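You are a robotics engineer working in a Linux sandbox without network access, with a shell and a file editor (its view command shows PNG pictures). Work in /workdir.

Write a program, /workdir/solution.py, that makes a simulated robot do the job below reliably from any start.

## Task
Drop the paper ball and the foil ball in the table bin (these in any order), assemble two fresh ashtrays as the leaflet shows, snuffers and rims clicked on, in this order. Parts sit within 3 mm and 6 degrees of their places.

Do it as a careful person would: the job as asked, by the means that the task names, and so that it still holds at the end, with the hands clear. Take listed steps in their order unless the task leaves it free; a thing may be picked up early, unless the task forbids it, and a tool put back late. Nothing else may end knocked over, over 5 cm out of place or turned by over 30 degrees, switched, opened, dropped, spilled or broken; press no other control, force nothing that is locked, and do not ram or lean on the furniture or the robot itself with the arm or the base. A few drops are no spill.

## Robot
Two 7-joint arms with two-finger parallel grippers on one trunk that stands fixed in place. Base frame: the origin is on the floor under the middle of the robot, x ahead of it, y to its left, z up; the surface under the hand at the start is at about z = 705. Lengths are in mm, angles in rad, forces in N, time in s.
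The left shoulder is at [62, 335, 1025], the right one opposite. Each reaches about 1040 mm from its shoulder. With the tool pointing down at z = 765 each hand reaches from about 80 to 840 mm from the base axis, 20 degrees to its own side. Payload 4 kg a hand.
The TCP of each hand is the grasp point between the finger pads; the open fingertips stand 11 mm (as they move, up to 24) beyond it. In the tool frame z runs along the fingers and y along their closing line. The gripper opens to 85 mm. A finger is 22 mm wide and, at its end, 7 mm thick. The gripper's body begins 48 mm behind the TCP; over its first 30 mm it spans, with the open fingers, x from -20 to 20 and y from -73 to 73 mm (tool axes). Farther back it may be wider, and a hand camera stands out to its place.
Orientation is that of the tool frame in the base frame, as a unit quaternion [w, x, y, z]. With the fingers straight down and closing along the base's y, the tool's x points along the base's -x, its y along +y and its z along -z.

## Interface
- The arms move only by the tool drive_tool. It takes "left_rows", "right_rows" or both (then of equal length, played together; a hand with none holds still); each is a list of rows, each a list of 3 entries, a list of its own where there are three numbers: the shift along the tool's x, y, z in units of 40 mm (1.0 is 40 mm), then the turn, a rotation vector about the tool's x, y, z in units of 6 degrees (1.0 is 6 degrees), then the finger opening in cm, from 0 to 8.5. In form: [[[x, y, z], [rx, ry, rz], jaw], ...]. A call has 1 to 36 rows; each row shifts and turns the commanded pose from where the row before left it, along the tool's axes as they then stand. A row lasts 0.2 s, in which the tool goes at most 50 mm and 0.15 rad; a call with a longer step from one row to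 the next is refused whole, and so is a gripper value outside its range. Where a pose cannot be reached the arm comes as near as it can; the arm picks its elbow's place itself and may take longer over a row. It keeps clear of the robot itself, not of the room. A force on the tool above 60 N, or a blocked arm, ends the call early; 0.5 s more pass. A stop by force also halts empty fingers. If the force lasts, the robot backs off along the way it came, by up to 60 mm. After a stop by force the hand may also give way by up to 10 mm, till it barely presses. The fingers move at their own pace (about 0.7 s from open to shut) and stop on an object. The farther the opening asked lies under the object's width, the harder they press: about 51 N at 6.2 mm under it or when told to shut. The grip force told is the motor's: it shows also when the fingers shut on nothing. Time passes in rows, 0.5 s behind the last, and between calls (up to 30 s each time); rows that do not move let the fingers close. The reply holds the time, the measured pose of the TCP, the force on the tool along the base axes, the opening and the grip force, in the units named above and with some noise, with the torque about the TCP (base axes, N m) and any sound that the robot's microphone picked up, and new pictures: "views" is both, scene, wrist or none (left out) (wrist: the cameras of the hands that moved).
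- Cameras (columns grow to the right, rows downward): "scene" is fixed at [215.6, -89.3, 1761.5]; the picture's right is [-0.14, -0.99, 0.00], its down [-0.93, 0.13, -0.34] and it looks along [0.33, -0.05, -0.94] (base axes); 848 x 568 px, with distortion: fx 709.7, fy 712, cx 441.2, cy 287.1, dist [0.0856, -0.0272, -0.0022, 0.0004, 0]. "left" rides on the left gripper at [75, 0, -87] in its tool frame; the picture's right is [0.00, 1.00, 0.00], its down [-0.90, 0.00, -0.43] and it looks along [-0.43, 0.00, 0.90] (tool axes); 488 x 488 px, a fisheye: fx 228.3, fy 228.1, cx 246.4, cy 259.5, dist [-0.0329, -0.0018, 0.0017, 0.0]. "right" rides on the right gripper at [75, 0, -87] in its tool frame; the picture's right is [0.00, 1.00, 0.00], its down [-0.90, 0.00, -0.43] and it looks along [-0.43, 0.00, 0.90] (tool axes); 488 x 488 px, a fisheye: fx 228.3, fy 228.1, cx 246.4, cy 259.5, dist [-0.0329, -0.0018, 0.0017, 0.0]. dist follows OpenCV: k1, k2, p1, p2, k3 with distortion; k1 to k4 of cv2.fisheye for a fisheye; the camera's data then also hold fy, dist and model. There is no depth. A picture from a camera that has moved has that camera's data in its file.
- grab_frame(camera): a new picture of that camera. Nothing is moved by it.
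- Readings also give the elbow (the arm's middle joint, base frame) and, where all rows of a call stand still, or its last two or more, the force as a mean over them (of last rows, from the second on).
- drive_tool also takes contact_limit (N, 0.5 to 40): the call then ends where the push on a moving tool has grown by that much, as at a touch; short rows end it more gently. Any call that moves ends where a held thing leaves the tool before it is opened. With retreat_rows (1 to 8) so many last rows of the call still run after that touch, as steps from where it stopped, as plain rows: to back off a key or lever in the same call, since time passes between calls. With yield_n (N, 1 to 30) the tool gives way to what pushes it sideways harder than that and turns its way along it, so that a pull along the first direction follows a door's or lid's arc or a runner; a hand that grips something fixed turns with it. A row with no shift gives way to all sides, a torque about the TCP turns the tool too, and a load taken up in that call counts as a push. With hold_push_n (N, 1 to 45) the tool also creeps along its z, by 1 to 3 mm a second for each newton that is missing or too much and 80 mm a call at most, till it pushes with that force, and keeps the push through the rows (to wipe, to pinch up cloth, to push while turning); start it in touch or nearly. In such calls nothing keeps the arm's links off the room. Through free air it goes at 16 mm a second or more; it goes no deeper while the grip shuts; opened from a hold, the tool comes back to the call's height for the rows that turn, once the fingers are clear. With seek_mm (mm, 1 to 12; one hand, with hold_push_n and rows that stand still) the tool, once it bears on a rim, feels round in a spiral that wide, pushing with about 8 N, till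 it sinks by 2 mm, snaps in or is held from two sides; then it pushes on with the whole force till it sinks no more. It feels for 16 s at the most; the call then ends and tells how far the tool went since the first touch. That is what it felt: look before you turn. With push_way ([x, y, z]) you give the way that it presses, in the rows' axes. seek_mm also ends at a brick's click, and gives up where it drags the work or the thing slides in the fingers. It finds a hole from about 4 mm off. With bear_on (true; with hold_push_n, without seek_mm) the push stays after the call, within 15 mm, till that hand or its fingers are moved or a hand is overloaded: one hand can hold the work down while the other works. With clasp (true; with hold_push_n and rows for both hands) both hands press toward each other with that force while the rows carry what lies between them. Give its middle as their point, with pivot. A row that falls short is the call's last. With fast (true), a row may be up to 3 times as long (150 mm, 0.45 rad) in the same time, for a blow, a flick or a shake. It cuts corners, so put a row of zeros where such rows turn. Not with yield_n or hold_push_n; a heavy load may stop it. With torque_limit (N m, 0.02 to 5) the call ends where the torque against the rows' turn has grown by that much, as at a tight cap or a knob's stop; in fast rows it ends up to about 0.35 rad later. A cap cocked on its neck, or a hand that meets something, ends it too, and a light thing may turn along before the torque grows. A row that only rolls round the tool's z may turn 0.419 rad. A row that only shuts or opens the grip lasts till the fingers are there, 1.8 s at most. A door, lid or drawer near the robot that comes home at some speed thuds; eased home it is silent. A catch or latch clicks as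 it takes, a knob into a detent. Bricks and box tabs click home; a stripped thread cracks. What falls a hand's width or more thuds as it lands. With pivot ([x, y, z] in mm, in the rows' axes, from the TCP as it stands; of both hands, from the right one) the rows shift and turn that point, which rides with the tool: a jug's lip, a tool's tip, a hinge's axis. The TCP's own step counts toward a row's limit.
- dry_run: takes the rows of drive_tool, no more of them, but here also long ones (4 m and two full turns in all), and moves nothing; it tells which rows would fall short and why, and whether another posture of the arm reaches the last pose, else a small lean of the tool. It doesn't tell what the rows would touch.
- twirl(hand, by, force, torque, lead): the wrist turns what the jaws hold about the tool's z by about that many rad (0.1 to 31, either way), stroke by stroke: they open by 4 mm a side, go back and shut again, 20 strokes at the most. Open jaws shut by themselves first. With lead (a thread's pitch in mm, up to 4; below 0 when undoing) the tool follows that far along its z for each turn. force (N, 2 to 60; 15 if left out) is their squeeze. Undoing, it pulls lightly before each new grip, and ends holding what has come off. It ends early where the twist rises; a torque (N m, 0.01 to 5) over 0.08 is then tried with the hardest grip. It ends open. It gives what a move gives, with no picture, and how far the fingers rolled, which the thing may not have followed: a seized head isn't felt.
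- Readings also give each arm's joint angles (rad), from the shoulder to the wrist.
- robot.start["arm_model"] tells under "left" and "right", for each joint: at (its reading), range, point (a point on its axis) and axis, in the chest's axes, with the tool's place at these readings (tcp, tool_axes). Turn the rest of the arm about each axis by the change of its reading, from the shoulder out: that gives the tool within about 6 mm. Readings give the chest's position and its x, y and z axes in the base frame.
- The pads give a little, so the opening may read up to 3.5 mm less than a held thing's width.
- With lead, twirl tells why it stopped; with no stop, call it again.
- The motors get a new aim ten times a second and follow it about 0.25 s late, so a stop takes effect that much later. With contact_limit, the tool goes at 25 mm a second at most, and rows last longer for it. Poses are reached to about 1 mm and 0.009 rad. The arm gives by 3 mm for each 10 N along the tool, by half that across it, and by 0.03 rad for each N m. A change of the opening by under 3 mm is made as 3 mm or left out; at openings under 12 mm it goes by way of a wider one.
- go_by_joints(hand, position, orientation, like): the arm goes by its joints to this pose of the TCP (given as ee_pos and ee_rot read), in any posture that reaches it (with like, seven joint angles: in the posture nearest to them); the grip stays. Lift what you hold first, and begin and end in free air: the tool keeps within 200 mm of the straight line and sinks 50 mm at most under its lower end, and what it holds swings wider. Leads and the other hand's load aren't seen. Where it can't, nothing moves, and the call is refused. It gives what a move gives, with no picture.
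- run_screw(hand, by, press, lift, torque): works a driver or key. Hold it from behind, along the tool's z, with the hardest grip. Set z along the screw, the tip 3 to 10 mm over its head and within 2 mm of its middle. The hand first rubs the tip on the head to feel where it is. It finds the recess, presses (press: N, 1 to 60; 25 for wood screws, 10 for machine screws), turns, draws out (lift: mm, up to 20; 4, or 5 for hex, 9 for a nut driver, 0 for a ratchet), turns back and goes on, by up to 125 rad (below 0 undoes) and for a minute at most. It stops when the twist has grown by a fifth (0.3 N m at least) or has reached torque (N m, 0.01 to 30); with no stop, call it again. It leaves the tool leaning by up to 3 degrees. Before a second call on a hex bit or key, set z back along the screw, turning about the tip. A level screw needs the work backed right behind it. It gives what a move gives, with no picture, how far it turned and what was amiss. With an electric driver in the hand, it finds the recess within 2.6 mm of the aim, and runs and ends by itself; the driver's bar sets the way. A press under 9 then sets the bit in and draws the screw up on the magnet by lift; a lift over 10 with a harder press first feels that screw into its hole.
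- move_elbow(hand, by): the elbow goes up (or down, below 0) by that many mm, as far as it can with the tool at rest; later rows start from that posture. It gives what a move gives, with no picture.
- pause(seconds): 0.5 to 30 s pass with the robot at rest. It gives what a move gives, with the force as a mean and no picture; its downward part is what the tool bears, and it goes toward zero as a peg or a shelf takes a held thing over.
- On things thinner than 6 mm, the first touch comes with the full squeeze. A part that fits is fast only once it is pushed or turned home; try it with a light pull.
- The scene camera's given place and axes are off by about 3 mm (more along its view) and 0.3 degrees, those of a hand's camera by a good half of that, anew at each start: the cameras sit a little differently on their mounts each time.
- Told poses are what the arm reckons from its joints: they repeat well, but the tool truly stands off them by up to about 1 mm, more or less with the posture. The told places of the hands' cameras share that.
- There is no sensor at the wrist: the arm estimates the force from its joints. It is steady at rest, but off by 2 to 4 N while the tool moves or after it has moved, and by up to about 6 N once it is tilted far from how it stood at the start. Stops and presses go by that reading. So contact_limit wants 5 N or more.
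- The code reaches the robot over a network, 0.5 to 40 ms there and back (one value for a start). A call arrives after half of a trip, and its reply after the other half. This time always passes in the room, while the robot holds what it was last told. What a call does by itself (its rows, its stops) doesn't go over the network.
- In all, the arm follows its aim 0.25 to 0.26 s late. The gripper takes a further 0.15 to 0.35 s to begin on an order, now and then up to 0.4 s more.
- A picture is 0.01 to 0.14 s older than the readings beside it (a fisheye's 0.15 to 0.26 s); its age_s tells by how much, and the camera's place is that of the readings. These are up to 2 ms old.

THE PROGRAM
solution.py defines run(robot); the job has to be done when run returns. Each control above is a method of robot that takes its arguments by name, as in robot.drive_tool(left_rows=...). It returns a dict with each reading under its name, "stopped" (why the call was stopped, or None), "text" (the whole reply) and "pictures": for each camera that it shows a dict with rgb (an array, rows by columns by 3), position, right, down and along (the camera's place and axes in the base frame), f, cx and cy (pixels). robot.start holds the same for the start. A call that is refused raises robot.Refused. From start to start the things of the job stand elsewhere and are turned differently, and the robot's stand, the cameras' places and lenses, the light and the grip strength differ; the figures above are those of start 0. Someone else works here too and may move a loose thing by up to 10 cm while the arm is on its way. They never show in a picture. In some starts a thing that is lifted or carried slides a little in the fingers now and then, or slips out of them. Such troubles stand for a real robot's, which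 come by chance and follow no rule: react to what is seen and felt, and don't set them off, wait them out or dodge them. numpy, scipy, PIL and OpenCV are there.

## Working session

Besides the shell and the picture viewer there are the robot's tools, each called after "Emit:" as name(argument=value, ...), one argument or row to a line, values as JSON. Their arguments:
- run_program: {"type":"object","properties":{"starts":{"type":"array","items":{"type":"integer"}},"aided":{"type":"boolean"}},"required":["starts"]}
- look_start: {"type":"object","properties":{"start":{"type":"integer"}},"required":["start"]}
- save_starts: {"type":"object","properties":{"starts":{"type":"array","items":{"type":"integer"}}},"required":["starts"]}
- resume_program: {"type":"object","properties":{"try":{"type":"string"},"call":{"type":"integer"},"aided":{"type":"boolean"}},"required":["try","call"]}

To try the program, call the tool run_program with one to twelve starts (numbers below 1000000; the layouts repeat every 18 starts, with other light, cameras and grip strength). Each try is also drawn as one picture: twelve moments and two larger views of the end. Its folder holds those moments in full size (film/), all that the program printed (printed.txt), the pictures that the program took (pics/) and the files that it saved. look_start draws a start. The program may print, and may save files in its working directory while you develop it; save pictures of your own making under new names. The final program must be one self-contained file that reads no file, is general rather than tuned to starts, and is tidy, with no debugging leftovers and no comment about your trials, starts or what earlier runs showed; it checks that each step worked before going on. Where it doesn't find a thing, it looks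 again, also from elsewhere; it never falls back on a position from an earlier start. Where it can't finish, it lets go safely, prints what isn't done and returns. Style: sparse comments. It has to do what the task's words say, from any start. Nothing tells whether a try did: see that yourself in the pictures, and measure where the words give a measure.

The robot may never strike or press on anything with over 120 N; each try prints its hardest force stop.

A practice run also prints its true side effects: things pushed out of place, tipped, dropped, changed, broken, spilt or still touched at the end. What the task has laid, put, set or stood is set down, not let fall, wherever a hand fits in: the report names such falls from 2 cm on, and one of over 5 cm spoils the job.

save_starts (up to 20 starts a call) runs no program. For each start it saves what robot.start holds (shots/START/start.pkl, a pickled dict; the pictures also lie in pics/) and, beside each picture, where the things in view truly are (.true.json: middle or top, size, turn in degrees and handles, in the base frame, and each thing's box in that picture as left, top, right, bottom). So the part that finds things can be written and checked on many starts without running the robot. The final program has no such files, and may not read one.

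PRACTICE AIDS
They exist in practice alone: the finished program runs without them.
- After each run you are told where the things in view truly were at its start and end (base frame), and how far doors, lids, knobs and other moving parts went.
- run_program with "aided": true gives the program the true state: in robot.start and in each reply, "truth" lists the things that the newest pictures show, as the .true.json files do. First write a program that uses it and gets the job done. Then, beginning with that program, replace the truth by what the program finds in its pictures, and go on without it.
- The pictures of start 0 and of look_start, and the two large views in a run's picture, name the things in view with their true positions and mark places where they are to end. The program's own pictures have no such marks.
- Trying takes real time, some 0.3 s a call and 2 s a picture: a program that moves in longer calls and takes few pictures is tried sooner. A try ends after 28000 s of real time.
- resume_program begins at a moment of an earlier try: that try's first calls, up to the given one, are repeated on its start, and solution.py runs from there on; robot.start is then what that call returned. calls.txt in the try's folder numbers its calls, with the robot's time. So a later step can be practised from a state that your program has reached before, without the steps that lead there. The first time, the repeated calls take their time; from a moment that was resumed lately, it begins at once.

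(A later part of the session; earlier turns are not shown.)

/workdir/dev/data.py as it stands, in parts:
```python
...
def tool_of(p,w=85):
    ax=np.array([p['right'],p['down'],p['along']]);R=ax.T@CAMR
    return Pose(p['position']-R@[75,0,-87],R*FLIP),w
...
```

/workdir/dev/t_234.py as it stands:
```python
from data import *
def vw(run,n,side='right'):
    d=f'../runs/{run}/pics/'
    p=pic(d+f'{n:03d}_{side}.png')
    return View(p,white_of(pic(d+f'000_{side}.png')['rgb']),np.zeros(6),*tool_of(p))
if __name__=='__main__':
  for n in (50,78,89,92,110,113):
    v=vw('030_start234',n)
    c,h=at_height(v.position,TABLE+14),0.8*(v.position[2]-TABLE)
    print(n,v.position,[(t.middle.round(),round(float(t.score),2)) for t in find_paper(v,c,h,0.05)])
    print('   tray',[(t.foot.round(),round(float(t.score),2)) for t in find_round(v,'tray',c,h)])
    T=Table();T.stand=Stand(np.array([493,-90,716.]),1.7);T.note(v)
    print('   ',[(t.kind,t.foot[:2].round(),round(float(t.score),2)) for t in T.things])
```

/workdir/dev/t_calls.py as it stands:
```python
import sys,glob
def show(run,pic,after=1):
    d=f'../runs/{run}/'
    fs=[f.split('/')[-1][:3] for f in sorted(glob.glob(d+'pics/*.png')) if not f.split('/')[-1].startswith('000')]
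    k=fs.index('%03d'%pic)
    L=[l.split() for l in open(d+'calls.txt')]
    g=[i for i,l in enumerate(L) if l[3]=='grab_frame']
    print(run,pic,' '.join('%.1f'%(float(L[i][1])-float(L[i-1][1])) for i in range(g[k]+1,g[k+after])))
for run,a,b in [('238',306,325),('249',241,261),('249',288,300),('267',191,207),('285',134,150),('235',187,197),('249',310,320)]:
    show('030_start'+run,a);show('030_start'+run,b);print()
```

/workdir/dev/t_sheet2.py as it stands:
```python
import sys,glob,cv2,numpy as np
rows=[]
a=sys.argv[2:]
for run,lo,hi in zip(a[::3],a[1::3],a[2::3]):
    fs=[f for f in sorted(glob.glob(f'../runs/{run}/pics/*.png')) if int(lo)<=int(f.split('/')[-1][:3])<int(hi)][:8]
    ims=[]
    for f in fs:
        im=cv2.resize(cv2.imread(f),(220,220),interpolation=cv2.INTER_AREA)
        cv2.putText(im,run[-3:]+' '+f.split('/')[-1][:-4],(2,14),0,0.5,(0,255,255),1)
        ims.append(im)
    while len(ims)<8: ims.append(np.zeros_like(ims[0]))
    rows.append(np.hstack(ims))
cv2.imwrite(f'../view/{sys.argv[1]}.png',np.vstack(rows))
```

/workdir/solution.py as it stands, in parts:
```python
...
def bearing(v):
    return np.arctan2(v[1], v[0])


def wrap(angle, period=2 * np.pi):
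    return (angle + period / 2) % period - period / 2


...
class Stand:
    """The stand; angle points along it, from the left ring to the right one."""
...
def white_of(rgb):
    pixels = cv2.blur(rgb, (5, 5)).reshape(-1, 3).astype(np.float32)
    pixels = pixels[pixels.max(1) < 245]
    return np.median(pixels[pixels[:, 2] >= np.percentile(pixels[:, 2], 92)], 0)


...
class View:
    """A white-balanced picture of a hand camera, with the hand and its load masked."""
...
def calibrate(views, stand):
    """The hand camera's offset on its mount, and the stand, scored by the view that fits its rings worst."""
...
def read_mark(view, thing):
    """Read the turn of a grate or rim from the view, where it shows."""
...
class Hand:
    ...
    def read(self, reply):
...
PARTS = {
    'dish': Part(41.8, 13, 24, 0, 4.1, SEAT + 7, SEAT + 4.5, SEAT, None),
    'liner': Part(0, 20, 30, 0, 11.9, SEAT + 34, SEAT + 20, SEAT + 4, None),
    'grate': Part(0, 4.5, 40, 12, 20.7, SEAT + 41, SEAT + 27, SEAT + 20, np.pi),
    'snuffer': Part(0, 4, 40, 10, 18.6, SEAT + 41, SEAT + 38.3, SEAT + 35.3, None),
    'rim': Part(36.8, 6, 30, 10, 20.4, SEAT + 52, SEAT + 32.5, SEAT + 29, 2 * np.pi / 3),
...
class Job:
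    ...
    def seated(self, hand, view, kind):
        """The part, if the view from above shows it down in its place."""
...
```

View /workdir/view/b.png

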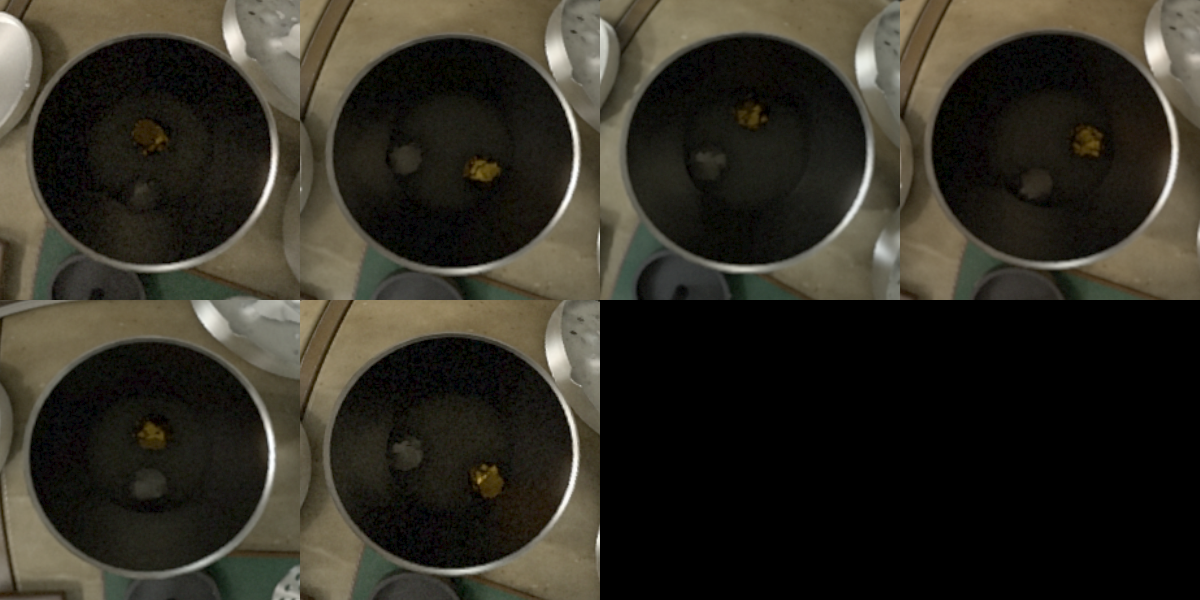

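View /workdir/view/s1.png

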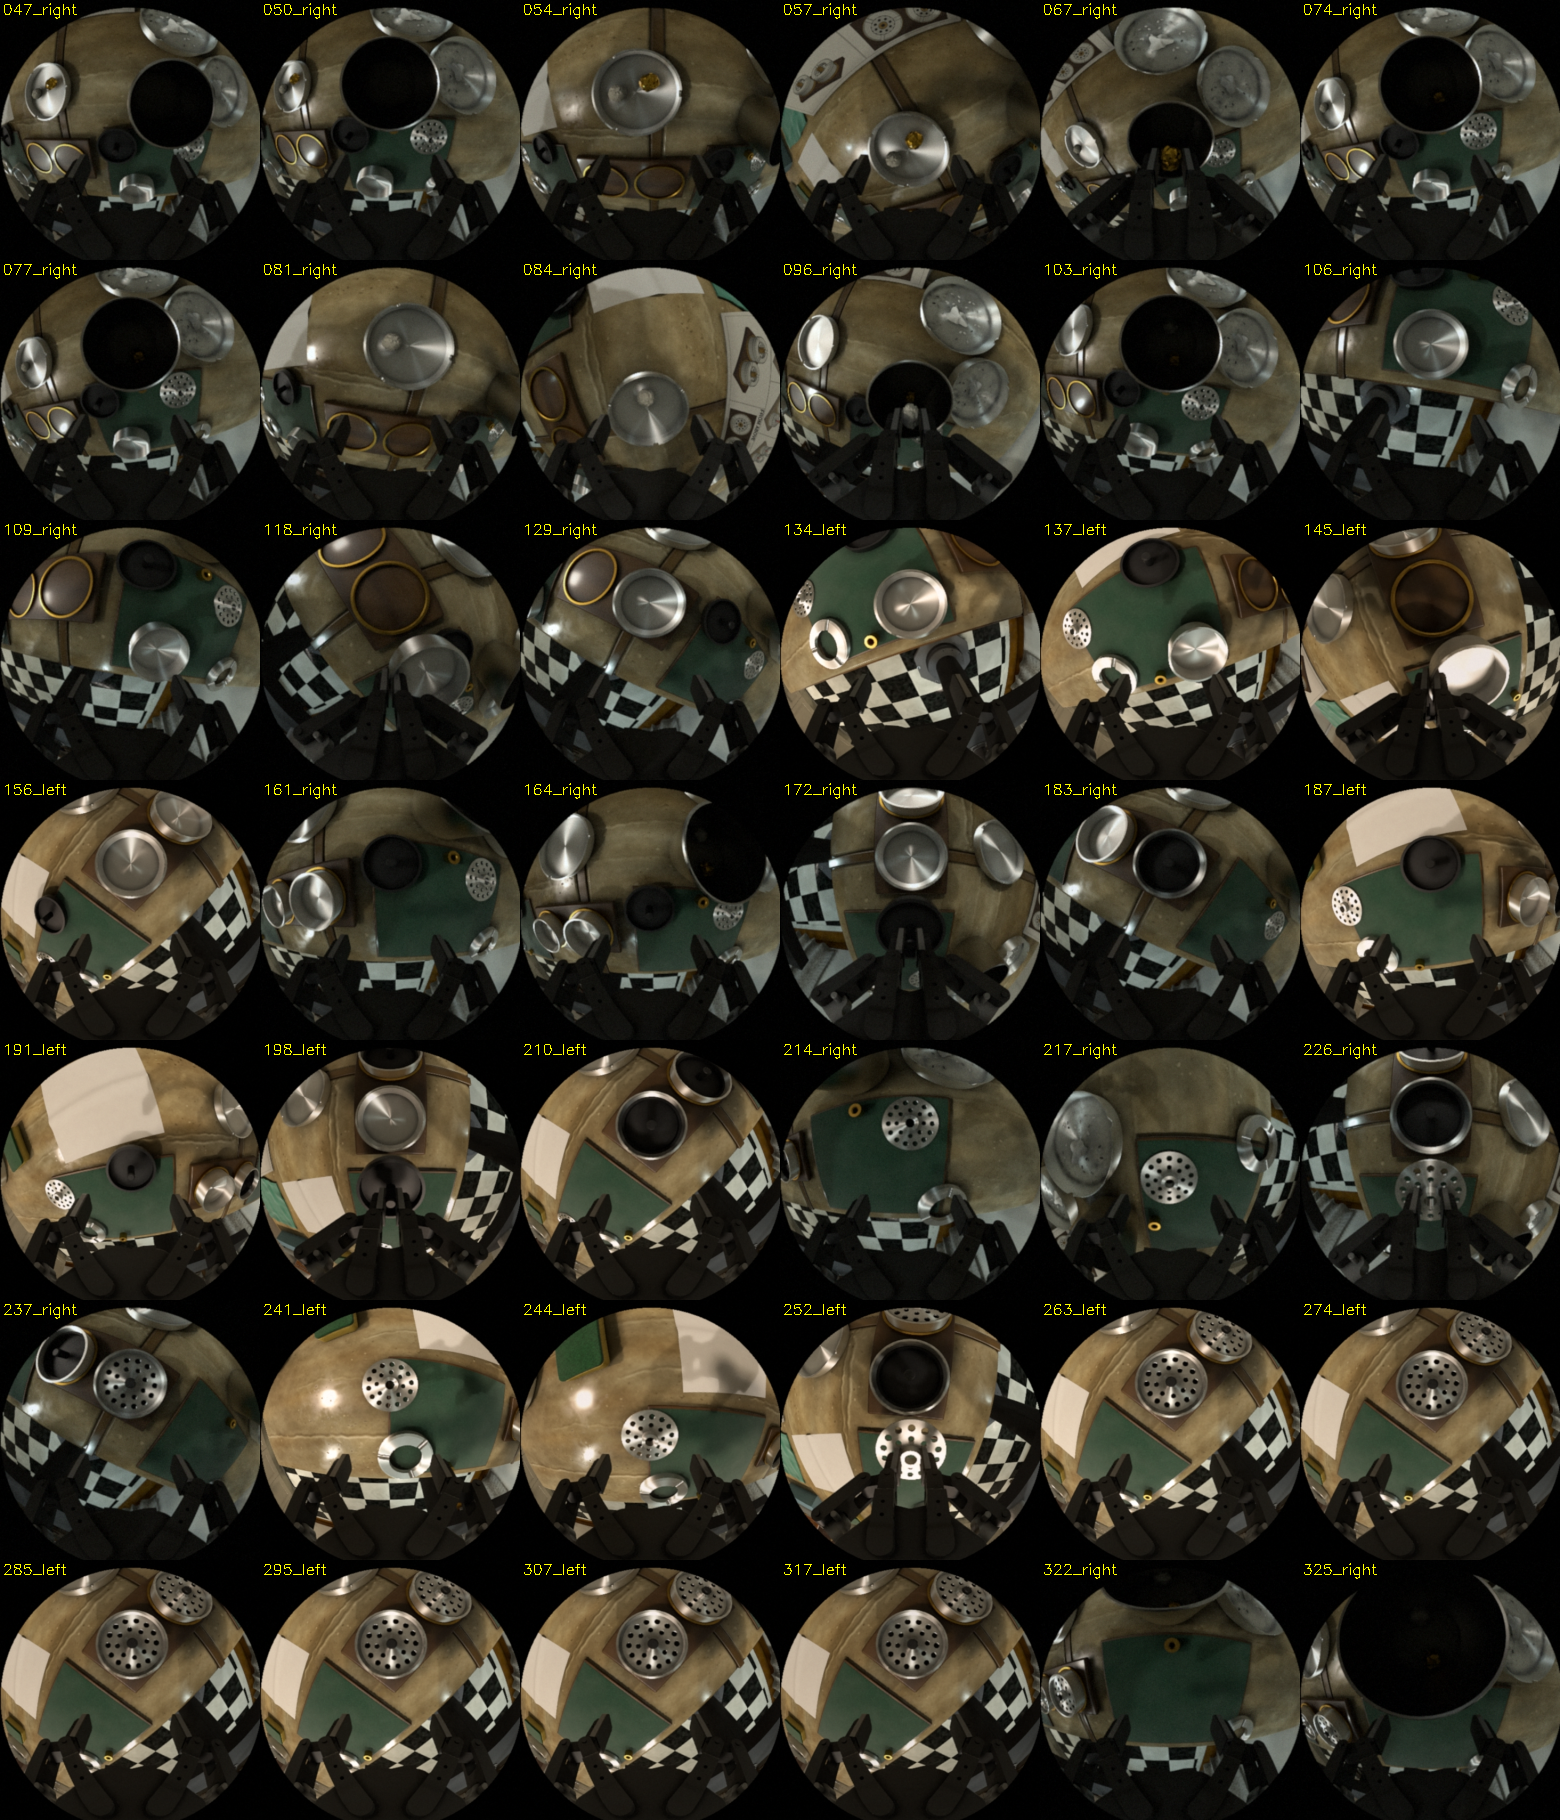

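```bash
cd /workdir/dev && ls ../runs/032_start257/pics/*.png | awk -F/ '{print substr($NF,1,3)}' | tr '\n' ' '; python3 t_sheet2.py s3 032_start257 322 400 032_start257 450 520 032_start257 580 630 032_start244 338 400 032_start244 385 440 032_start244 430 480 032_start260 363 420 032_start260 410 466;  cat t_end2.py; cat shim.py; sed -n 1,40p ../solution.py; sed -n 423,463p ../solution.py; sed -n 1081,1133p ../solution.py
```

```text
000 000 000 007 011 015 018 022 026 031 035 038 042 047 050 054 057 067 074 077 081 084 096 103 106 109 118 129 134 137 145 156 161 164 172 183 187 191 198 210 214 217 226 237 241 244 252 263 274 285 295 307 317 322 325 330 333 336 341 345 348 353 356 359 364 367 371 376 379 382 385 388 391 395 398 401 404 407 410 413 417 420 423 426 429 432 435 439 442 445 448 451 454 457 462 466 469 474 477 480 485 488 491 497 500 503 508 511 514 519 522 525 528 532 535 538 541 544 547 550 553 557 560 563 566 569 572 575 578 581 584 588 591 601 612 624 627 634 645 655 658 665 676 688 691 698 709 from data import *
for d in sorted(glob.glob('../runs/021_*')):
    seen={}
    for f in sorted(glob.glob(d+'/v*_place_part.pkl'))[-2:]:
        D=pickle.load(open(f,'rb'));T=D['truth']
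        R=tr(T,'ring')
        if not R: continue
        for kind in ('dish','liner','grate','snuffer'):
            for q in tr(T,kind):
                r=min(R,key=lambda r:apart(r['centre'],q['centre']))
                seen[kind,'L' if r['centre'][1]>tr(T,'stand')[0]['centre'][1] else 'R']=(np.array(q['centre'])-r['centre'])[:2]
    print(d[-3:],' '.join('%s%s %.1f,%.1f'%(k[0][0],k[1],*v) for k,v in sorted(seen.items(),key=lambda x:x[0][1])))
print(T[0])


# ================= development shim
import pickle as _pk, sys as _sys, time as _time, traceback as _tb
np.set_printoptions(precision=1, suppress=True, linewidth=200)
_N={'dish':'steel dish','liner':'black liner','grate':'steel grate','snuffer':'brass snuffer','lying snuffer':'brass snuffer','rim':'notched rim','bin':'table bin','tray':'shallow used ashtray','foil ball':'foil ball','paper ball':'paper ball','seated dish':'steel dish'}
class _S: truth=[];t=0;n=0;calls=0;log=None;short=[];job=None
def _p(*a):
    _S.log.write('%6.1f c%d '%(_S.t,_S.calls)+' '.join(str(x) for x in a)+'\n');_S.log.flush()
def _err(t):
    c=[q for q in _S.truth if q['name']==_N.get(t.kind)]
    s='%s %s tilt %.1f sc %.2f'%(t.kind,t.middle,t.tilt,t.score)
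    if np.any(t.mark): s+=' yaw %.1f'%np.degrees(bearing(t.mark))
    if not c: return s
    q=min(c,key=lambda q:apart(q['centre'],t.middle))
    return s+' ERR %s true tilt %s yaw %s'%(t.middle-q['centre'],q['tilt'],q['yaw'])
class _Robot:
    def __init__(s,r): s.r=r;s.start=r.start;s.Refused=r.Refused
    def __getattr__(s,n):
        def f(**k):
            _S.calls+=1
            r=getattr(s.r,n)(**k)
            if 'time' in r:_S.t=r['time']
            if 'left_elbow' in r:_S.last=r
            if 'hold_push_n' in k or 'contact_limit' in k:
                h=[a for a in k if 'rows' in a][0][:-5];_S.F=np.array(r[h+'_ft_force'])
                if 'hold_push_n' in k:_p(' push',k['hold_push_n'],r[h+'_ee_pos'],_S.F)
            if 'truth' in r and n=='grab_frame':_S.truth=r['truth']
            if r.get('stopped') and 'changed by' not in r['stopped']:_p('STOP',r['stopped']);'left the tool' in r['stopped'] or 'it sank' in r['stopped'] or _S.short.append('%.0f STOP %s'%(_S.t,r['stopped'][30:85]))
            if r.get('heard'):
                _p('HEARD',r['heard'],{a:b for a,b in k.items() if 'rows' not in a});_S.short.append('%.0f %s%s'%(_S.t,r['heard'],k.get('hold_push_n','')))
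            if 'seek_mm' in k:_p('SEEK',r['text'][-300:].replace('\n',' | '));_S.short.append('%.0f seek'%_S.t)
            if n=='dry_run':_p('DRY',[a for a in r if 'short' in a],r['text'][:160].replace('\n',' | '))
            return r
        return f
def _wrap(cls,name,after):
    old=getattr(cls,name)
    def f(self,*a,**k):
        r=old(self,*a,**k);after(self,r,*a);return r
    setattr(cls,name,f)
def _look(h,v):
    f=_sys._getframe(2);tags=[]
    while f and f.f_code.co_name not in('persist','run'):
        if f.f_code.co_name not in('f','look_down'):tags.append(f.f_code.co_name)
        f=f.f_back
    T=_S.job.table;d=lambda t:t and (t.kind,t.foot,t.axis,t.score,t.mark)
    _S.n+=1
    _pk.dump(dict(picture={k:x for k,x in v.picture.items() if k!='rgb'},png=cv2.imencode('.png',v.picture['rgb'])[1],white=h.white,mount=h.mount,pose=tuple(h.pose),width=h.width,side=h.side,truth=_S.truth,load=d(h.load),things=[d(t) for t in T.things],stand=T.stand and (T.stand.middle,T.stand.angle),built={k:list(x) for k,x in T.built.items()},tags=tags,t=_S.t),open('v%03d_%s.pkl'%(_S.n,tags[0]),'wb'))
    _p(' look',_S.n,tags[0],h.side,v.position,'yaw %.0f twist %.2f'%(np.degrees(h.angles(h.pose)[1]),h.angles(h.pose)[1]-h.azimuth(h.pose.position)),np.array(_S.last[h.side+'_joint angles']))
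_wrap(Hand,'look',_look)
_wrap(Hand,'feel',lambda h,r,p,*a:_p(' feel',r,h.pose.position,'left',h.pose.position-p.position,'F',_S.F,h.load and 'foot %.1f'%h.held().foot[2]))
_wrap(Hand,'grip',lambda h,r,o:_p(' grip %.1f'%o,h.width,h.squeeze))
_wrap(Table,'locate',lambda T,r,*a:_p('located',_err(r[0])))
_wrap(Table,'choose',lambda T,r,h,*a:r[0]>6 and _p(' choose',_sys._getframe(2).f_code.co_name,'cost %.1f'%r[0],r[1].position,np.degrees(np.hstack(h.angles(r[1])))))
_wrap(Table,'tune_camera',lambda T,r,h:_p('mount',h.side,h.mount[:3],np.degrees(h.mount[3:]),T.stand.middle,np.degrees(T.stand.angle),T.stand.score))
_wrap(Job,'prepare',lambda J,r:[_p(' known',_err(t)) for t in J.table.things])
_wrap(Job,'measure',lambda J,r,*a:_p('measured',_err(r)))
_wrap(Job,'see_load',lambda J,r,h,*a:_p('load',h.load.foot,np.degrees(h.load.axis[:2]),_err(h.held())))
_wrap(Job,'see_seat',lambda J,r,h,*a:_p('seat',r,'loadx %.0f'%(h.held().foot[0]-r[0]),r-J.table.seat(h.side),'angle %.1f'%np.degrees(J.table.stand.angle)))
_wrap(Job,'seated',lambda J,r,*a:_p('seated',r and _err(r)))
_wrap(Job,'persist',lambda J,r,h,s,k:_p('DONE',h.side,k,'cpu %.0f'%_time.process_time(),'\n'))
def _mi(s,*a): _p('MISHAP',*a);_S.short.append('%.0f MISHAP %s'%(_S.t,a[0]));Exception.__init__(s,*a)
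Mishap.__init__=_mi
def _ji(J,r,*a):_S.job=J
_wrap(Job,'__init__',_ji)
_run=run
def run(robot):
    _S.log=open('log.txt','w')
    try:_run(_Robot(robot))
    except Exception:_p(_tb.format_exc());print(_tb.format_exc()[-200:])
    print('; '.join(x for x in _S.short if 'snap' not in x and 'thud' not in x).replace('MISHAP the','M')[-700:])

def _wf(name,after):
    old=globals()[name]
    def f(*a,**k):
        r=old(*a,**k);after(r,*a);return r
    globals()[name]=f
_wf('shows_in_bin',lambda r,*a:(_p('in bin',r)))
_wf('upside_down',lambda r,v,s:r and (_p('UPSIDE'),_S.short.append('%.0f upside'%_S.t)))
_wrap(Job,'aligned',lambda J,r,h,v,t:(_p('aligned',r,_err(t)),r or _S.short.append('%.0f turn %s'%(_S.t,t.kind))))
_wf('narrow_bore',lambda r,v,s:_p('narrow %.2f'%r,s.axis))
"""Bin the two balls, then build two ashtrays on the stand as the leaflet shows."""
from collections import namedtuple
from contextlib import suppress
from copy import copy
from itertools import product

import cv2
import numpy as np
from scipy.optimize import least_squares
from scipy.spatial.transform import Rotation

TABLE = 705.0
BOARD = TABLE + 8
SEAT = TABLE + 16
RING_PITCH = 112.0
UP = np.array([0.0, 0.0, 1.0])

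# Round things. outer, bore: (radius, height) corners of the outline;
# solid: (inner radius, outer radius, top) of the tubes that a hand must miss.
Shape = namedtuple('Shape', 'colour foot outer bore solid')
BALL = [(12.8 * np.cos(a), 11.5 + 11.8 * np.sin(a)) for a in np.linspace(-1.35, 1.35, 9)]
SHAPES = {
    'dish': Shape('steel', BOARD, [(44.2, 1), (44.3, 34)], [], [(41, 44, 34), (0, 44, 4)]),
    'liner': Shape('black', BOARD, [(36.4, 16)], [(5.7, 37)], [(36, 40, 16), (0, 40, 3), (0, 6, 37)]),
    'grate': Shape('steel', BOARD, [(40.2, 1.5), (40.2, 3)], [], [(0, 40, 3), (0, 11, 14)]),
    'snuffer': Shape('brass', BOARD, [(9.8, 18)], [], [(0, 9.8, 18)]),
    'lying snuffer': Shape('gold', TABLE, [(9.8, 0), (9.8, 18)], [], [(0, 9.8, 18)]),
    'rim': Shape('steel', BOARD, [(47.6, 0), (47.6, 13)], [(28.4, 15)], [(27.5, 47.5, 15)]),
    'ring': Shape('brass', SEAT, [(49.5, 7)], [(44.9, 6)], [(44.5, 49.5, 7)]),
    'seated dish': Shape('steel', SEAT, [(44.2, 8), (44.2, 34)], [], [(41, 44, 34)]),
    'post': Shape('black', SEAT + 34, [(6.2, 0), (6, 7)], [], [(0, 6, 7)]),
    'bin': Shape('dark', TABLE, [(53, 100)], [], [(0, 56, 100)]),
    'tray': Shape('steel', TABLE, [(60, 2), (62.5, 24)], [], [(58, 62.5, 24), (0, 60, 4)]),
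    'bowl': Shape('steel', TABLE, [(74, 2), (77.5, 38)], [], [(72, 77.5, 38), (0, 74, 4)]),
    'foil ball': Shape('gold', TABLE + 2, BALL, [], [(0, 13, 23)]),
    'paper ball': Shape('steel', TABLE + 2, BALL, [], [(0, 13, 23)]),
}
WIDE = ('dish', 'liner', 'grate', 'rim')


def hole_pattern(view, grate):
    """How plainly the grate's two circles of holes show, and the way along its line of four holes."""
    waves = []
    for radius, count in ((19, 8), (30.7, 14)):
        colours, free = view.polar(grate, [radius - 1.5, radius, radius + 1.5], 2.5, 168)
        value, free = np.log(colours[..., 2].mean(0) + 0.1), free.all(0)
        if free.mean() < 0.3:
            return 0.0, grate.mark
        phase = np.exp(1j * count * np.arange(168) * 2 * np.pi / 168)
        waves.append(-((value - value[free].mean()) * phase)[free].mean())
    angles = np.radians(np.arange(-90, 90, 0.25))
    match = [(w * np.exp(-1j * n * angles)).real for w, n in zip(waves, (8, 14))]
    best = np.argmax(match[0] / (abs(waves[0]) + 1e-6) + match[1] / (abs(waves[1]) + 1e-6))
    return min(m[best] for m in match), grate.frame @ heading(angles[best])


def notch_pattern(view, rim):
    """How plainly the rim's three notches show, and the way to one of them."""
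    colours, free = view.polar(rim, np.arange(31.0, 44.1, 2.0), 14.5, 720)
    free = free.all(0)
    if free.mean() < 0.3:
        return 0.0, rim.mark
    value = np.log(np.tile(colours.mean(-1), 3) + 0.1)
    fine = np.abs(cv2.GaussianBlur(value, (7, 1), 1.5) - cv2.GaussianBlur(value, (31, 1), 6))
    busy = cv2.blur(np.sqrt(fine.mean(0, keepdims=True)), (31, 1))[0, 720:1440]
    busy = (busy - np.median(busy[free])) * free
    score = busy.reshape(3, 240).sum(0) / np.maximum(free.reshape(3, 240).sum(0), 1.5)
    steps = np.arange(240)
    weight = np.maximum(score - 0.5 * score.max(), 0) * (np.abs(wrap(steps - score.argmax(), 240)) < 30)
    return score.max(), rim.frame @ heading(np.angle((weight * np.exp(2j * np.pi * steps / 240)).sum()) / 3)


def read_mark(view, thing):
    """Read the turn of a grate or rim from the view, where it shows."""
    if thing.kind in ('grate', 'rim'):
        plain, mark = hole_pattern(view, thing) if thing.kind == 'grate' else notch_pattern(view, thing)
        if plain > 0.025:
            thing.mark = mark
    return thing



def attitudes(hand, point):
    """(cost, rotation) of a hand that points down, or leans so as to reach farther."""
    across = np.cross(heading(hand.azimuth(point)), UP)
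    return [(8 * lean, attitude(yaw, across * lean)) for yaw in YAWS for lean in (0, 0.15, 0.3, 0.45, 0.7)]


# ---------------------------------------------------------------- the job

def ball_grips(hand, ball):
    floor = ball.foot[2]
    pads = np.concatenate([block_points(b, 50) for b in hand_blocks(30)[:2]])
    for cost, rot in attitudes(hand, ball.middle):
        for aside in (0, -3.5, 3.5, -7, 7):
            position = ball.middle + rot @ [aside, 0, 15]
            least = max(floor + 2 - (position + pads @ rot.T)[:, 2].min(), 0) / rot[2, 2]
            for short in {least, max(least, 6.5)}:
                yield cost + 0.1 * (abs(aside) + 1.5 * short) ** 2, Pose(position + rot[:, 2] * short, rot)


def part_grips(thing):
    part = PARTS[thing.kind]
    holds = [(0, 0), (0, 8)] if thing.kind == 'snuffer' else [(0, 0)]
    holds += [(pitch, 3.3) for pitch in (0.3, -0.3, 0.6, -0.6) if thing.tilt > 90 * pitch ** 2]
    for yaw, offset, (pitch, short) in product(YAWS, {part.offset, -part.offset}, holds):
        rot = thing.frame @ attitude(yaw)
        tips = thing.foot + rot @ [0, offset, part.tips + short]
        rot = rot @ turn([0, pitch, 0])
        yield 3 * short, Pose(tips + tip_reach(part.width) * rot[:, 2], rot)


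def leaning_grip(snuffer, lean, yaw=0.0):
    """A grip on a lying snuffer with the wrist toward its top, so that the hand can stand it up."""
    rot = attitude(bearing(snuffer.axis) + yaw, np.cross(UP, snuffer.axis) * lean)
    tips = snuffer.middle + (11 * np.sin(lean) - 8.3) * UP + (11 * np.cos(lean) - 7.5) * snuffer.axis
    return Pose(tips + tip_reach(19) * rot[:, 2], rot)


def straight_grips(snuffer):
    """(cost, pose) of a hand that points down and takes a lying snuffer by its sides or by its ends."""
    for quarter in range(4):
        rot = attitude(bearing(snuffer.axis) + quarter * np.pi / 2)
        for depth in (7, 2, -3) if quarter % 2 else (7, 3):
            for aside in (0, -7, 7):
                position = snuffer.middle + rot @ [aside, 0, tip_reach(19) - depth]
                yield 18 + (abs(aside) - depth) / 2, Pose(position, rot)


def upright_poses(load, foot, yaws):
    """The poses in which the hand stands its load on foot."""
    rots = [attitude(yaw) @ swing(load.axis, UP) for yaw in yaws]
    return [Pose(foot - rot @ load.foot, rot) for rot in rots]
```

View /workdir/view/s3.png

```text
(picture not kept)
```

```bash
cd /workdir/dev && sed -n 1033,1053p ../solution.py && grep -n "^YAWS\|^Part\b\|^PARTS" -A8 ../solution.py | head -40 && cat > t_turn.py <<'EOF'
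from t_234 import *
def setup(run,side,stand):
    ns=[int(f.split('/')[-1][:3]) for f in sorted(glob.glob(f'../runs/{run}/pics/*_{side}.png'))][1:]
    ns=ns[2:5] if side=='right' else ns[:3]
    return calibrate([vw(run,n,side) for n in ns],stand)
if __name__=='__main__':
 for run,side,st,kind,ns in [('032_start257','left',(573,-100,-90),'grate',(263,274,285,295,307,317)),('030_start239','left',(573,-100,-90),'grate',(265,277,287)),('032_start260','right',(379,-99,-91),'rim',(397,404,412,422,431,439,450))]:
    mount,stand=setup(run,side,Stand(np.array(st[:2],float),np.radians(st[2])))
    print(run,'stand',stand.middle,np.degrees(stand.angle))
    J=Job(_R);T=J.table;T.stand=stand;h=getattr(J,side)
    ks=list(PARTS);i=ks.index(kind)
    T.built={'right':ks[:i+(side=='left')],'left':ks[:i]}
    for n in ns:
        v=vw(run,n,side);v=View(v.picture,white_of(pic(f'../runs/{run}/pics/000_{side}.png')['rgb']),mount,*tool_of(v.picture))
        t=J.seated(h,v,kind)
        if not t: print(n,'not seated');continue
        m=np.degrees(bearing(read_mark(v,t).mark))
        print(n,t.foot,'mark %.1f stand %.1f err %.1f'%(m,np.degrees(T.stand.angle),np.degrees(wrap(np.radians(m)-T.stand.angle,PARTS[kind].period))))
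EOF
python3 t_turn.py; python3 - <<'EOF'
exec(open('t_calls.py').read().split('for run,a,b')[0])
for p in (366,397,404,412,422,431,439,450): show('032_start260',p)
for p in (263,274): show('032_start257',p)
for p in (344,365,388,409,430): show('032_start244',p)
EOF
```

```text
    def landmark(self, side):
        built = self.built[side]
        return ('rim', SEAT + 28) if 'rim' in built else ('seated dish' if built else 'ring', SEAT)

    def see_stand(self, view):
        """Find the stand by its rings, or by what sits in them."""
        def sightings(side):
            kind, z = self.landmark(side)
            found = find_round(view, kind, view.position, 0.9 * (view.position[2] - TABLE), z)
            if self.stand:
                found.append(fit([view], Thing(kind, self.seat(side, z)), (10, 10, 1), 0.005))
            return [t for t in found if t.score > 0.5]

        angle, play = (self.stand.angle, 0.6) if self.stand else (-np.pi / 2, np.pi / 2)
        pairs = [Stand((a.foot + b.foot) / 2, bearing(b.foot - a.foot), a.score + b.score)
                 for a, b in product(*map(sightings, self.built)) if abs(apart(a.foot, b.foot) - RING_PITCH) < 4]
        pairs = [stand for stand in pairs if abs(wrap(stand.angle - angle)) < play]
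        if pairs:
            self.stand = max(pairs, key=lambda stand: stand.score)
        return bool(pairs)

805:Part = namedtuple('Part', 'offset tips opening squeeze width entry inside rest period')
806:PARTS = {
807-    'dish': Part(41.8, 13, 24, 0, 4.1, SEAT + 7, SEAT + 4.5, SEAT, None),
808-    'liner': Part(0, 20, 30, 0, 11.9, SEAT + 34, SEAT + 20, SEAT + 4, None),
809-    'grate': Part(0, 4.5, 40, 12, 20.7, SEAT + 41, SEAT + 27, SEAT + 20, np.pi),
810-    'snuffer': Part(0, 4, 40, 10, 18.6, SEAT + 41, SEAT + 38.3, SEAT + 35.3, None),
811-    'rim': Part(36.8, 6, 30, 10, 20.4, SEAT + 52, SEAT + 32.5, SEAT + 29, 2 * np.pi / 3),
812-}
813-BALLS = ('foil ball', 'paper ball')
814-CLICKING = ('snuffer', 'rim')
--
816:YAWS = np.radians(np.arange(0, 360, 10))
817-LEAN = np.radians(35)  # as far as a low hand can lean toward its camera
818-
819-
820-def cheapest(options, more):
821-    """The best of (cost, item) options, counting the further cost more(item) only where it can matter."""
822-    best = (np.inf, None)
823-    for cost, item in sorted(options, key=lambda option: option[0]):
824-        if cost >= best[0]:
032_start257 stand [573.03 -99.85 721.  ] -89.99048091720903
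032_start260 366 3.3 1.7 1.7 0.7 0.4 1.3 4.0 0.8
032_start260 397 2.5 1.5 1.1 1.3 2.4 0.7
032_start260 404 3.6 0.7 1.6 1.1 1.4 3.2 0.7
032_start260 412 2.8 0.7 0.7 1.6 1.1 1.3 2.7 0.7
032_start260 422 4.0 0.7 0.7 1.6 1.1 1.3 3.7 0.7
032_start260 431 3.6 1.4 1.1 1.4 2.8 0.8
032_start260 439 4.5 0.7 0.7 1.7 1.5 1.1 1.5 0.8 4.6 0.7
032_start260 450 2.2 0.7 0.9 1.7 1.3 1.4 1.3 2.0 1.1 3.0 3.5 0.7
032_start257 263 2.6 0.6 1.8 1.7 1.3 1.5 0.7 3.2 0.7
032_start257 274 2.9 0.7 0.7 1.7 1.7 1.3 1.9 0.7 2.9 0.7
032_start244 344 3.4 0.7 2.5 1.7 0.7 2.0 1.1 1.3 3.0 0.7
032_start244 365 4.3 0.7 0.7 2.3 1.7 0.7 1.6 1.1 0.8 5.0 0.7
032_start244 388 4.2 0.7 0.7 2.3 1.7 0.7 0.3 1.4 3.5 0.7
032_start244 409 3.3 0.8 2.3 1.7 0.7 2.2 0.7 0.7 3.3 1.3 0.8 2.7 0.7
032_start244 430 4.2 0.7 0.8 2.3 1.7 0.7 6.5 0.7 3.1 1.5 0.8 4.0 0.7Traceback (most recent call last):
  File "/workdir/dev/t_turn.py", line 10, in <module>
    J=Job(_R);T=J.table;T.stand=stand;h=getattr(J,side)
          ^^
NameError: name '_R' is not defined
```

```bash
cd /workdir/dev && ls -d ../runs/0{16,17,18,19,20,21,22,23,24,25,27,29}_* | awk -F/ '{print substr($NF,1,3)}' | uniq -c | tr '\n' ' '; python3 t_end2.py 2>&1 | cut -c1-400; grep -v "look\|grip\|known" $(ls -d ../runs/021_* | head -1)/log.txt | sed -n 18,52p | cut -c1-190
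```

```text
     12 016       8 017       1 018       1 019       1 020      12 021      12 022       8 023       8 024       8 025       6 027       5 029 120 dL 0.0,0.0 lL 1.0,-1.0 gL 1.0,-1.0 sL 1.0,-1.0 dR 1.0,1.0 lR 2.0,1.0 gR 1.0,1.0 sR 2.0,1.0
121 dL 0.0,-1.0 lL 1.0,-2.0 gL 0.0,-2.0 sL 1.0,-2.0 dR 1.0,0.0 lR 2.0,0.0 gR 2.0,0.0 sR 2.0,0.0
122 dL 0.0,0.0 lL 1.0,0.0 gL 1.0,0.0 sL 1.0,0.0 dR 1.0,0.0 lR 2.0,-1.0 gR 2.0,-1.0 sR 2.0,-1.0
123 dL 0.0,0.0 lL 1.0,-1.0 gL 1.0,-1.0 sL 1.0,-1.0 dR 1.0,1.0 lR 2.0,1.0 gR 1.0,1.0 sR 2.0,1.0
124 dL 0.1,-1.7 lL 0.1,-2.7 gL 0.1,-2.7 sL 0.1,-2.7 dR -0.1,-0.3 lR 0.9,0.7 gR 0.9,0.7 sR 0.9,0.7
125 dL -0.0,1.0 lL -1.0,1.0 gL -1.0,1.0 sL -1.0,1.0 dR 0.0,1.0 lR 0.0,1.0 gR 0.0,2.0 sR 0.0,1.0
126 dL -0.2,-0.3 lL -0.2,-1.3 gL -0.2,-1.3 sL -0.2,-1.3 dR 0.2,0.3 lR 1.2,0.3 gR 1.2,0.3 sR 1.2,0.3
128 dL -0.1,-0.9 lL 0.9,-1.9 gL 0.9,-1.9 sL 0.9,-1.9 dR 0.1,0.9 lR 1.1,0.9 gR 1.1,0.9 sR 1.1,0.9
133 dL 0.0,-1.0 lL 0.0,-1.0 gL 0.0,-1.0 sL 0.0,-1.0 dR 0.0,0.0 lR 1.0,1.0 gR 1.0,1.0 sR 1.0,1.0
136 dL 1.5,-0.1 lL 1.5,-1.1 gL 1.5,-0.1 sL 1.5,-1.1 dR 1.5,0.1 lR 1.5,-0.9 gR 1.5,0.1 sR 1.5,-0.9
137 dL 0.9,-0.8 lL 1.9,-0.8 gL 1.9,-1.8 sL 1.9,-0.8 dR 0.1,0.8 lR 1.1,0.8 gR 1.1,0.8 sR 1.1,0.8
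141 dL 0.0,-1.0 lL 0.0,-1.0 gL 0.0,-2.0 sL 0.0,-1.0 dR 0.0,1.0 lR 1.0,1.0 gR 1.0,1.0 sR 1.0,1.0
{'name': 'paper ball', 'centre': [562.0, -168.0, 718.0], 'size': [28.0, 26.0, 23.0], 'yaw': 176.0, 'tilt': 146, 'foot_top_z': [699.0, 737.0]}
 132.7 c86 measured dish [ 379.6 -223.   730. ] tilt 0.0 sc 0.53 ERR [-34.4  52.   -0. ] true tilt 0 yaw -85.0
 132.7 c86 MISHAP the dish is not where it was seen
 141.5 c94 located dish [ 413.9 -274.1  729.7] tilt 1.2 sc 0.94 ERR [-0.1  0.9 -0.3] true tilt 0 yaw -85.0
 143.9 c97 measured dish [ 414.  -274.1  730. ] tilt 0.0 sc 0.99 ERR [-0.   0.9 -0. ] true tilt 0 yaw -85.0
 149.0 c100  feel False [ 394.  -238.2  749.4] left [ 0.9 -0.3 -0.3] F [ 0.3  0.8 -2.4] None
 152.9 c103 STOP stopped in row 6 (right hand): the held thing left the tool; the commanded pose is now the measured one
 152.9 c103 MISHAP the dish slipped out
 161.5 c111 located dish [ 412.4 -204.   729.7] tilt 0.9 sc 0.94 ERR [-0.6  1.  -0.3] true tilt 0 yaw -71.0
 164.0 c114 measured dish [ 412.4 -204.   730. ] tilt 0.0 sc 0.99 ERR [-0.6  1.  -0. ] true tilt 0 yaw -71.0
 169.6 c118  feel False [ 391.2 -167.3  749.1] left [-0.3  0.5 -0.6] F [ 0.3  0.7 -2.8] None
 174.5 c123 load [  0.8 -41.8 -36.4] [-0.4 -0. ] dish [ 421.2 -155.6  762.6] tilt 0.4 sc 0.95 ERR [ 0.2  0.4 -0.4] true tilt 0 yaw -41.0
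 174.5 c123 seat [427.6 -59.6 721.1] loadx -6 [-0.   0.3  0.1] angle -90.1
 180.7 c128  feel True [391.6 -39.  757.2] left [0.5 0.2 7.8] F [ 1.3 -1.  -1.5] foot 720.8
 186.5 c133 seated dish [427.4 -59.  738. ] tilt 0.0 sc 1.00 ERR [-0.6  1.  -0. ] true tilt 0 yaw -40.0
 189.2 c134 DONE right dish cpu 14 

 192.3 c137 located dish [390.1 201.5 729.8] tilt 2.6 sc 0.96 ERR [ 0.1 -0.5 -0.2] true tilt 0 yaw -90.0
 194.6 c140 measured dish [390.2 201.6 730. ] tilt 0.0 sc 0.99 ERR [ 0.2 -0.4 -0. ] true tilt 0 yaw -90.0
 200.6 c144  feel False [389.2 244.4 749.2] left [-1.   1.  -0.5] F [-0.9 -0.3 -0.8] None
 203.1 c146 MISHAP the dish slipped out
 210.0 c151 load [  0.  -41.8 -40.9] [-0.4 -0. ] dish [417.1 145.9 757.3] tilt 0.6 sc 0.93 ERR [ 0.1 -0.1  1.3] true tilt 0 yaw 158.0
 210.0 c151 seat [428.4  51.5 721.2] loadx -11 [-0.  -0.6  0.2] angle -90.2
 215.4 c156  feel True [468.5  36.6 770.5] left [ 0.8 -0.4 16.6] F [-0.6 -0.6 -0.7] foot 729.7
 215.4 c156 MISHAP the dish does not go into its place
 220.3 c161 load [ -0.  -41.9 -48.9] [-0.2 -0. ] dish [418.6 147.  755.2] tilt 0.2 sc 0.92 ERR [0.6 0.  0.2] true tilt 0 yaw 158.0
 220.3 c161 seat [428.4  51.3 721.3] loadx -10 [-0.  -0.6  0.3] angle -90.2
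 226.6 c166  feel True [468.2  36.9 770.4] left [0.4 0.1 8.5] F [-0.4 -1.2  0.3] foot 721.6
 233.0 c171 seated dish [428.7  51.5 738. ] tilt 0.0 sc 0.99 ERR [-0.3  0.5 -0. ] true tilt 0 yaw 158.0
 235.7 c172 DONE left dish cpu 16 

 239.0 c175 located liner [ 498.3 -194.6  731. ] tilt 0.2 sc 0.92 ERR [ 0.3  0.4 -0. ] true tilt 0 yaw -170.0
 241.3 c178 measured liner [ 498.3 -194.4  731.5] tilt 0.0 sc 0.92 ERR [0.3 0.6 0.5] true tilt 0 yaw -170.0
 245.4 c180  feel False [ 497.8 -194.5  757. ] left [-0.5 -0.1  0.2] F [ 1.  -1.3 -1.7] None
 252.1 c185 load [  1.1   0.  -44.4] [-0.1 -0. ] liner [ 428.1 -143.6  791.1] tilt 0.2 sc 0.94 ERR [0.1 0.4 0.1] true tilt 0 yaw -90.0
 252.1 c185 seat [427.6 -59.  721.1] loadx 0 [0.  0.8 0.1] angle -90.4
```

```bash
cd /workdir/dev && sed -i 's/^from t_234 import \*/from t_234 import *\nfrom data import _R/' t_turn.py && python3 t_turn.py; cat > t_bias.py <<'EOF'
import re,glob,sys,numpy as np,collections
np.set_printoptions(precision=2,suppress=True)
A=lambda s:np.array(s.split(),float)
S=collections.defaultdict(list)
for f in sum((glob.glob(f'../runs/{r}_*/log.txt') for r in sys.argv[1:]),[]):
    kind=None;rec={}
    for l in open(f):
        m=re.search(r' load \[.*?\] \[.*?\] (\w+) \[.*?ERR \[(.*?)\]',l)
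        if m: kind=m[1];rec={'load':A(m[2])[:2]}
        m=re.search(r' seat \[(.*?)\]',l)
        if m: rec['seat']=A(m[1])[:2]
        m=re.search(r'feel True \[(.*?)\] left \[(.*?)\].*foot',l)
        if m and kind: rec['drift']=A(m[2])[:2]
        m=re.search(r'seated (\w+) \[(.*?)\].*?ERR \[(.*?)\]',l)
        if m and kind and 'drift' in rec:
            rec['true']=A(m[2])[:2]-A(m[3])[:2];rec['seen']=A(m[2])[:2]
        m=re.search(r'DONE (\w+) (\w+)',l)
        if m and kind and 'drift' in rec:
            r=rec['seat']-[62,335 if m[1]=='left' else -335];r/=np.hypot(*r);R=np.array([r,[-r[1],r[0]]])
            S[kind,m[1],'drift'].append(R@rec['drift']);S[kind,m[1],'loaderr'].append(R@rec['load'])
            if 'true' in rec:
                S[kind,m[1],'true-aim'].append(R@(rec['true']-rec['seat']))
                S[kind,m[1],'dish moved'].append(R@(rec['seen']-rec['seat']))
            kind=None
for k in ('dish','liner','grate','snuffer','rim'):
  for s in('right','left'):
    print(k,s,' | '.join('%s %s±%s'%(w,np.median(S[k,s,w],0),np.std(np.clip(S[k,s,w],-3,3),0)) for w in('drift','loaderr','true-aim','dish moved') if S[k,s,w]),len(S[k,s,'drift']))
EOF
python3 t_bias.py 021 022 023 024 025 027 029
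```

```text
032_start257 stand [573.03 -99.85 721.  ] -89.99048091720903
263 [572.41 -44.47 741.  ] mark -85.5 stand -89.9 err 4.4
274 [572.73 -44.58 741.  ] mark -85.2 stand -89.9 err 4.7
285 [572.34 -44.6  741.  ] mark -85.2 stand -89.9 err 4.7
295 [572.27 -44.71 741.  ] mark -85.2 stand -89.9 err 4.7
307 [572.27 -44.57 741.  ] mark -85.8 stand -89.8 err 4.1
317 [572.27 -44.43 741.  ] mark -89.8 stand -89.8 err 0.1
030_start239 stand [572.89 -99.97 721.  ] -89.82135246142472
265 [573.18 -44.26 741.  ] mark -85.2 stand -89.8 err 4.6
277 [572.87 -44.13 741.  ] mark -87.2 stand -90.0 err 2.7
287 [572.73 -43.97 741.  ] mark -89.8 stand -90.0 err 0.2
032_start260 stand [378.87 -98.92 721.  ] -91.33395596884809
397 [ 377.91 -155.36  750.  ] mark 26.2 stand -91.3 err -2.4
404 [ 377.83 -155.62  750.  ] mark 26.4 stand -91.3 err -2.3
412 [ 377.85 -155.42  750.  ] mark 26.0 stand -91.3 err -2.7
422 [ 377.84 -155.41  750.  ] mark 26.1 stand -91.3 err -2.5
431 [ 377.81 -155.3   750.  ] mark 26.5 stand -91.3 err -2.1
439 [ 378.31 -155.39  750.  ] mark 26.4 stand -91.3 err -2.3
450 [ 378.01 -156.12  750.  ] mark 28.5 stand -91.3 err -0.2
dish right drift [ 0.11 -0.01]±[0.36 0.37] | loaderr [-0.4  -0.11]±[0.73 0.76] | true-aim [0.32 0.28]±[0.73 0.79] | dish moved [0.2  0.27]±[0.45 0.46] 48
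dish left drift [0.2  0.05]±[0.38 0.38] | loaderr [-0.36  0.51]±[0.44 0.5 ] | true-aim [ 0.59 -0.34]±[0.51 0.6 ] | dish moved [ 0.51 -0.53]±[0.37 0.45] 49
liner right drift [0.09 0.17]±[0.45 0.42] | loaderr [-0.3  -0.24]±[0.55 0.8 ] | true-aim [0.25 0.43]±[0.74 0.84] | dish moved [-0.09  0.14]±[0.35 0.3 ] 47
liner left drift [0.22 0.28]±[0.36 0.41] | loaderr [-0.14  0.46]±[0.46 0.38] | true-aim [ 0.22 -0.08]±[0.55 0.65] | dish moved [-0.   -0.14]±[0.29 0.29] 38
grate right drift [0.18 0.28]±[0.47 0.46] | loaderr [-0.06  0.29]±[0.66 0.82] | true-aim [0.1  0.15]±[0.77 0.86] | dish moved [-0.22  0.07]±[0.23 0.23] 45
grate left drift [0.1 0. ]±[0.43 0.34] | loaderr [-0.58  0.41]±[0.47 0.41] | true-aim [ 0.6  -0.55]±[0.57 0.54] | dish moved [ 0.03 -0.24]±[0.15 0.21] 44
snuffer right drift [0.1  0.13]±[0.47 0.38] | loaderr [-0.25 -0.13]±[0.57 0.72] | true-aim [0.22 0.29]±[0.8  0.96] | dish moved [0.06 0.45]±[0.51 0.51] 45
snuffer left drift [0.26 0.15]±[0.34 0.35] | loaderr [-0.24  0.39]±[0.47 0.44] | true-aim [ 0.53 -0.45]±[0.56 0.61] | dish moved [ 0.26 -0.34]±[0.43 0.42] 45
rim right drift [-0.09  0.15]±[0.4  0.45] | loaderr [-0.24  0.29]±[0.63 0.67] | true-aim [0.14 0.  ]±[0.74 0.87] | dish moved [0.09 0.24]±[0.46 0.49] 43
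rim left drift [ 0.   -0.19]±[0.28 0.32] | loaderr [-0.37 -0.14]±[0.48 0.44] | true-aim [ 0.19 -0.14]±[0.64 0.59] | dish moved [-0.03  0.01]±[0.38 0.42] 41
```

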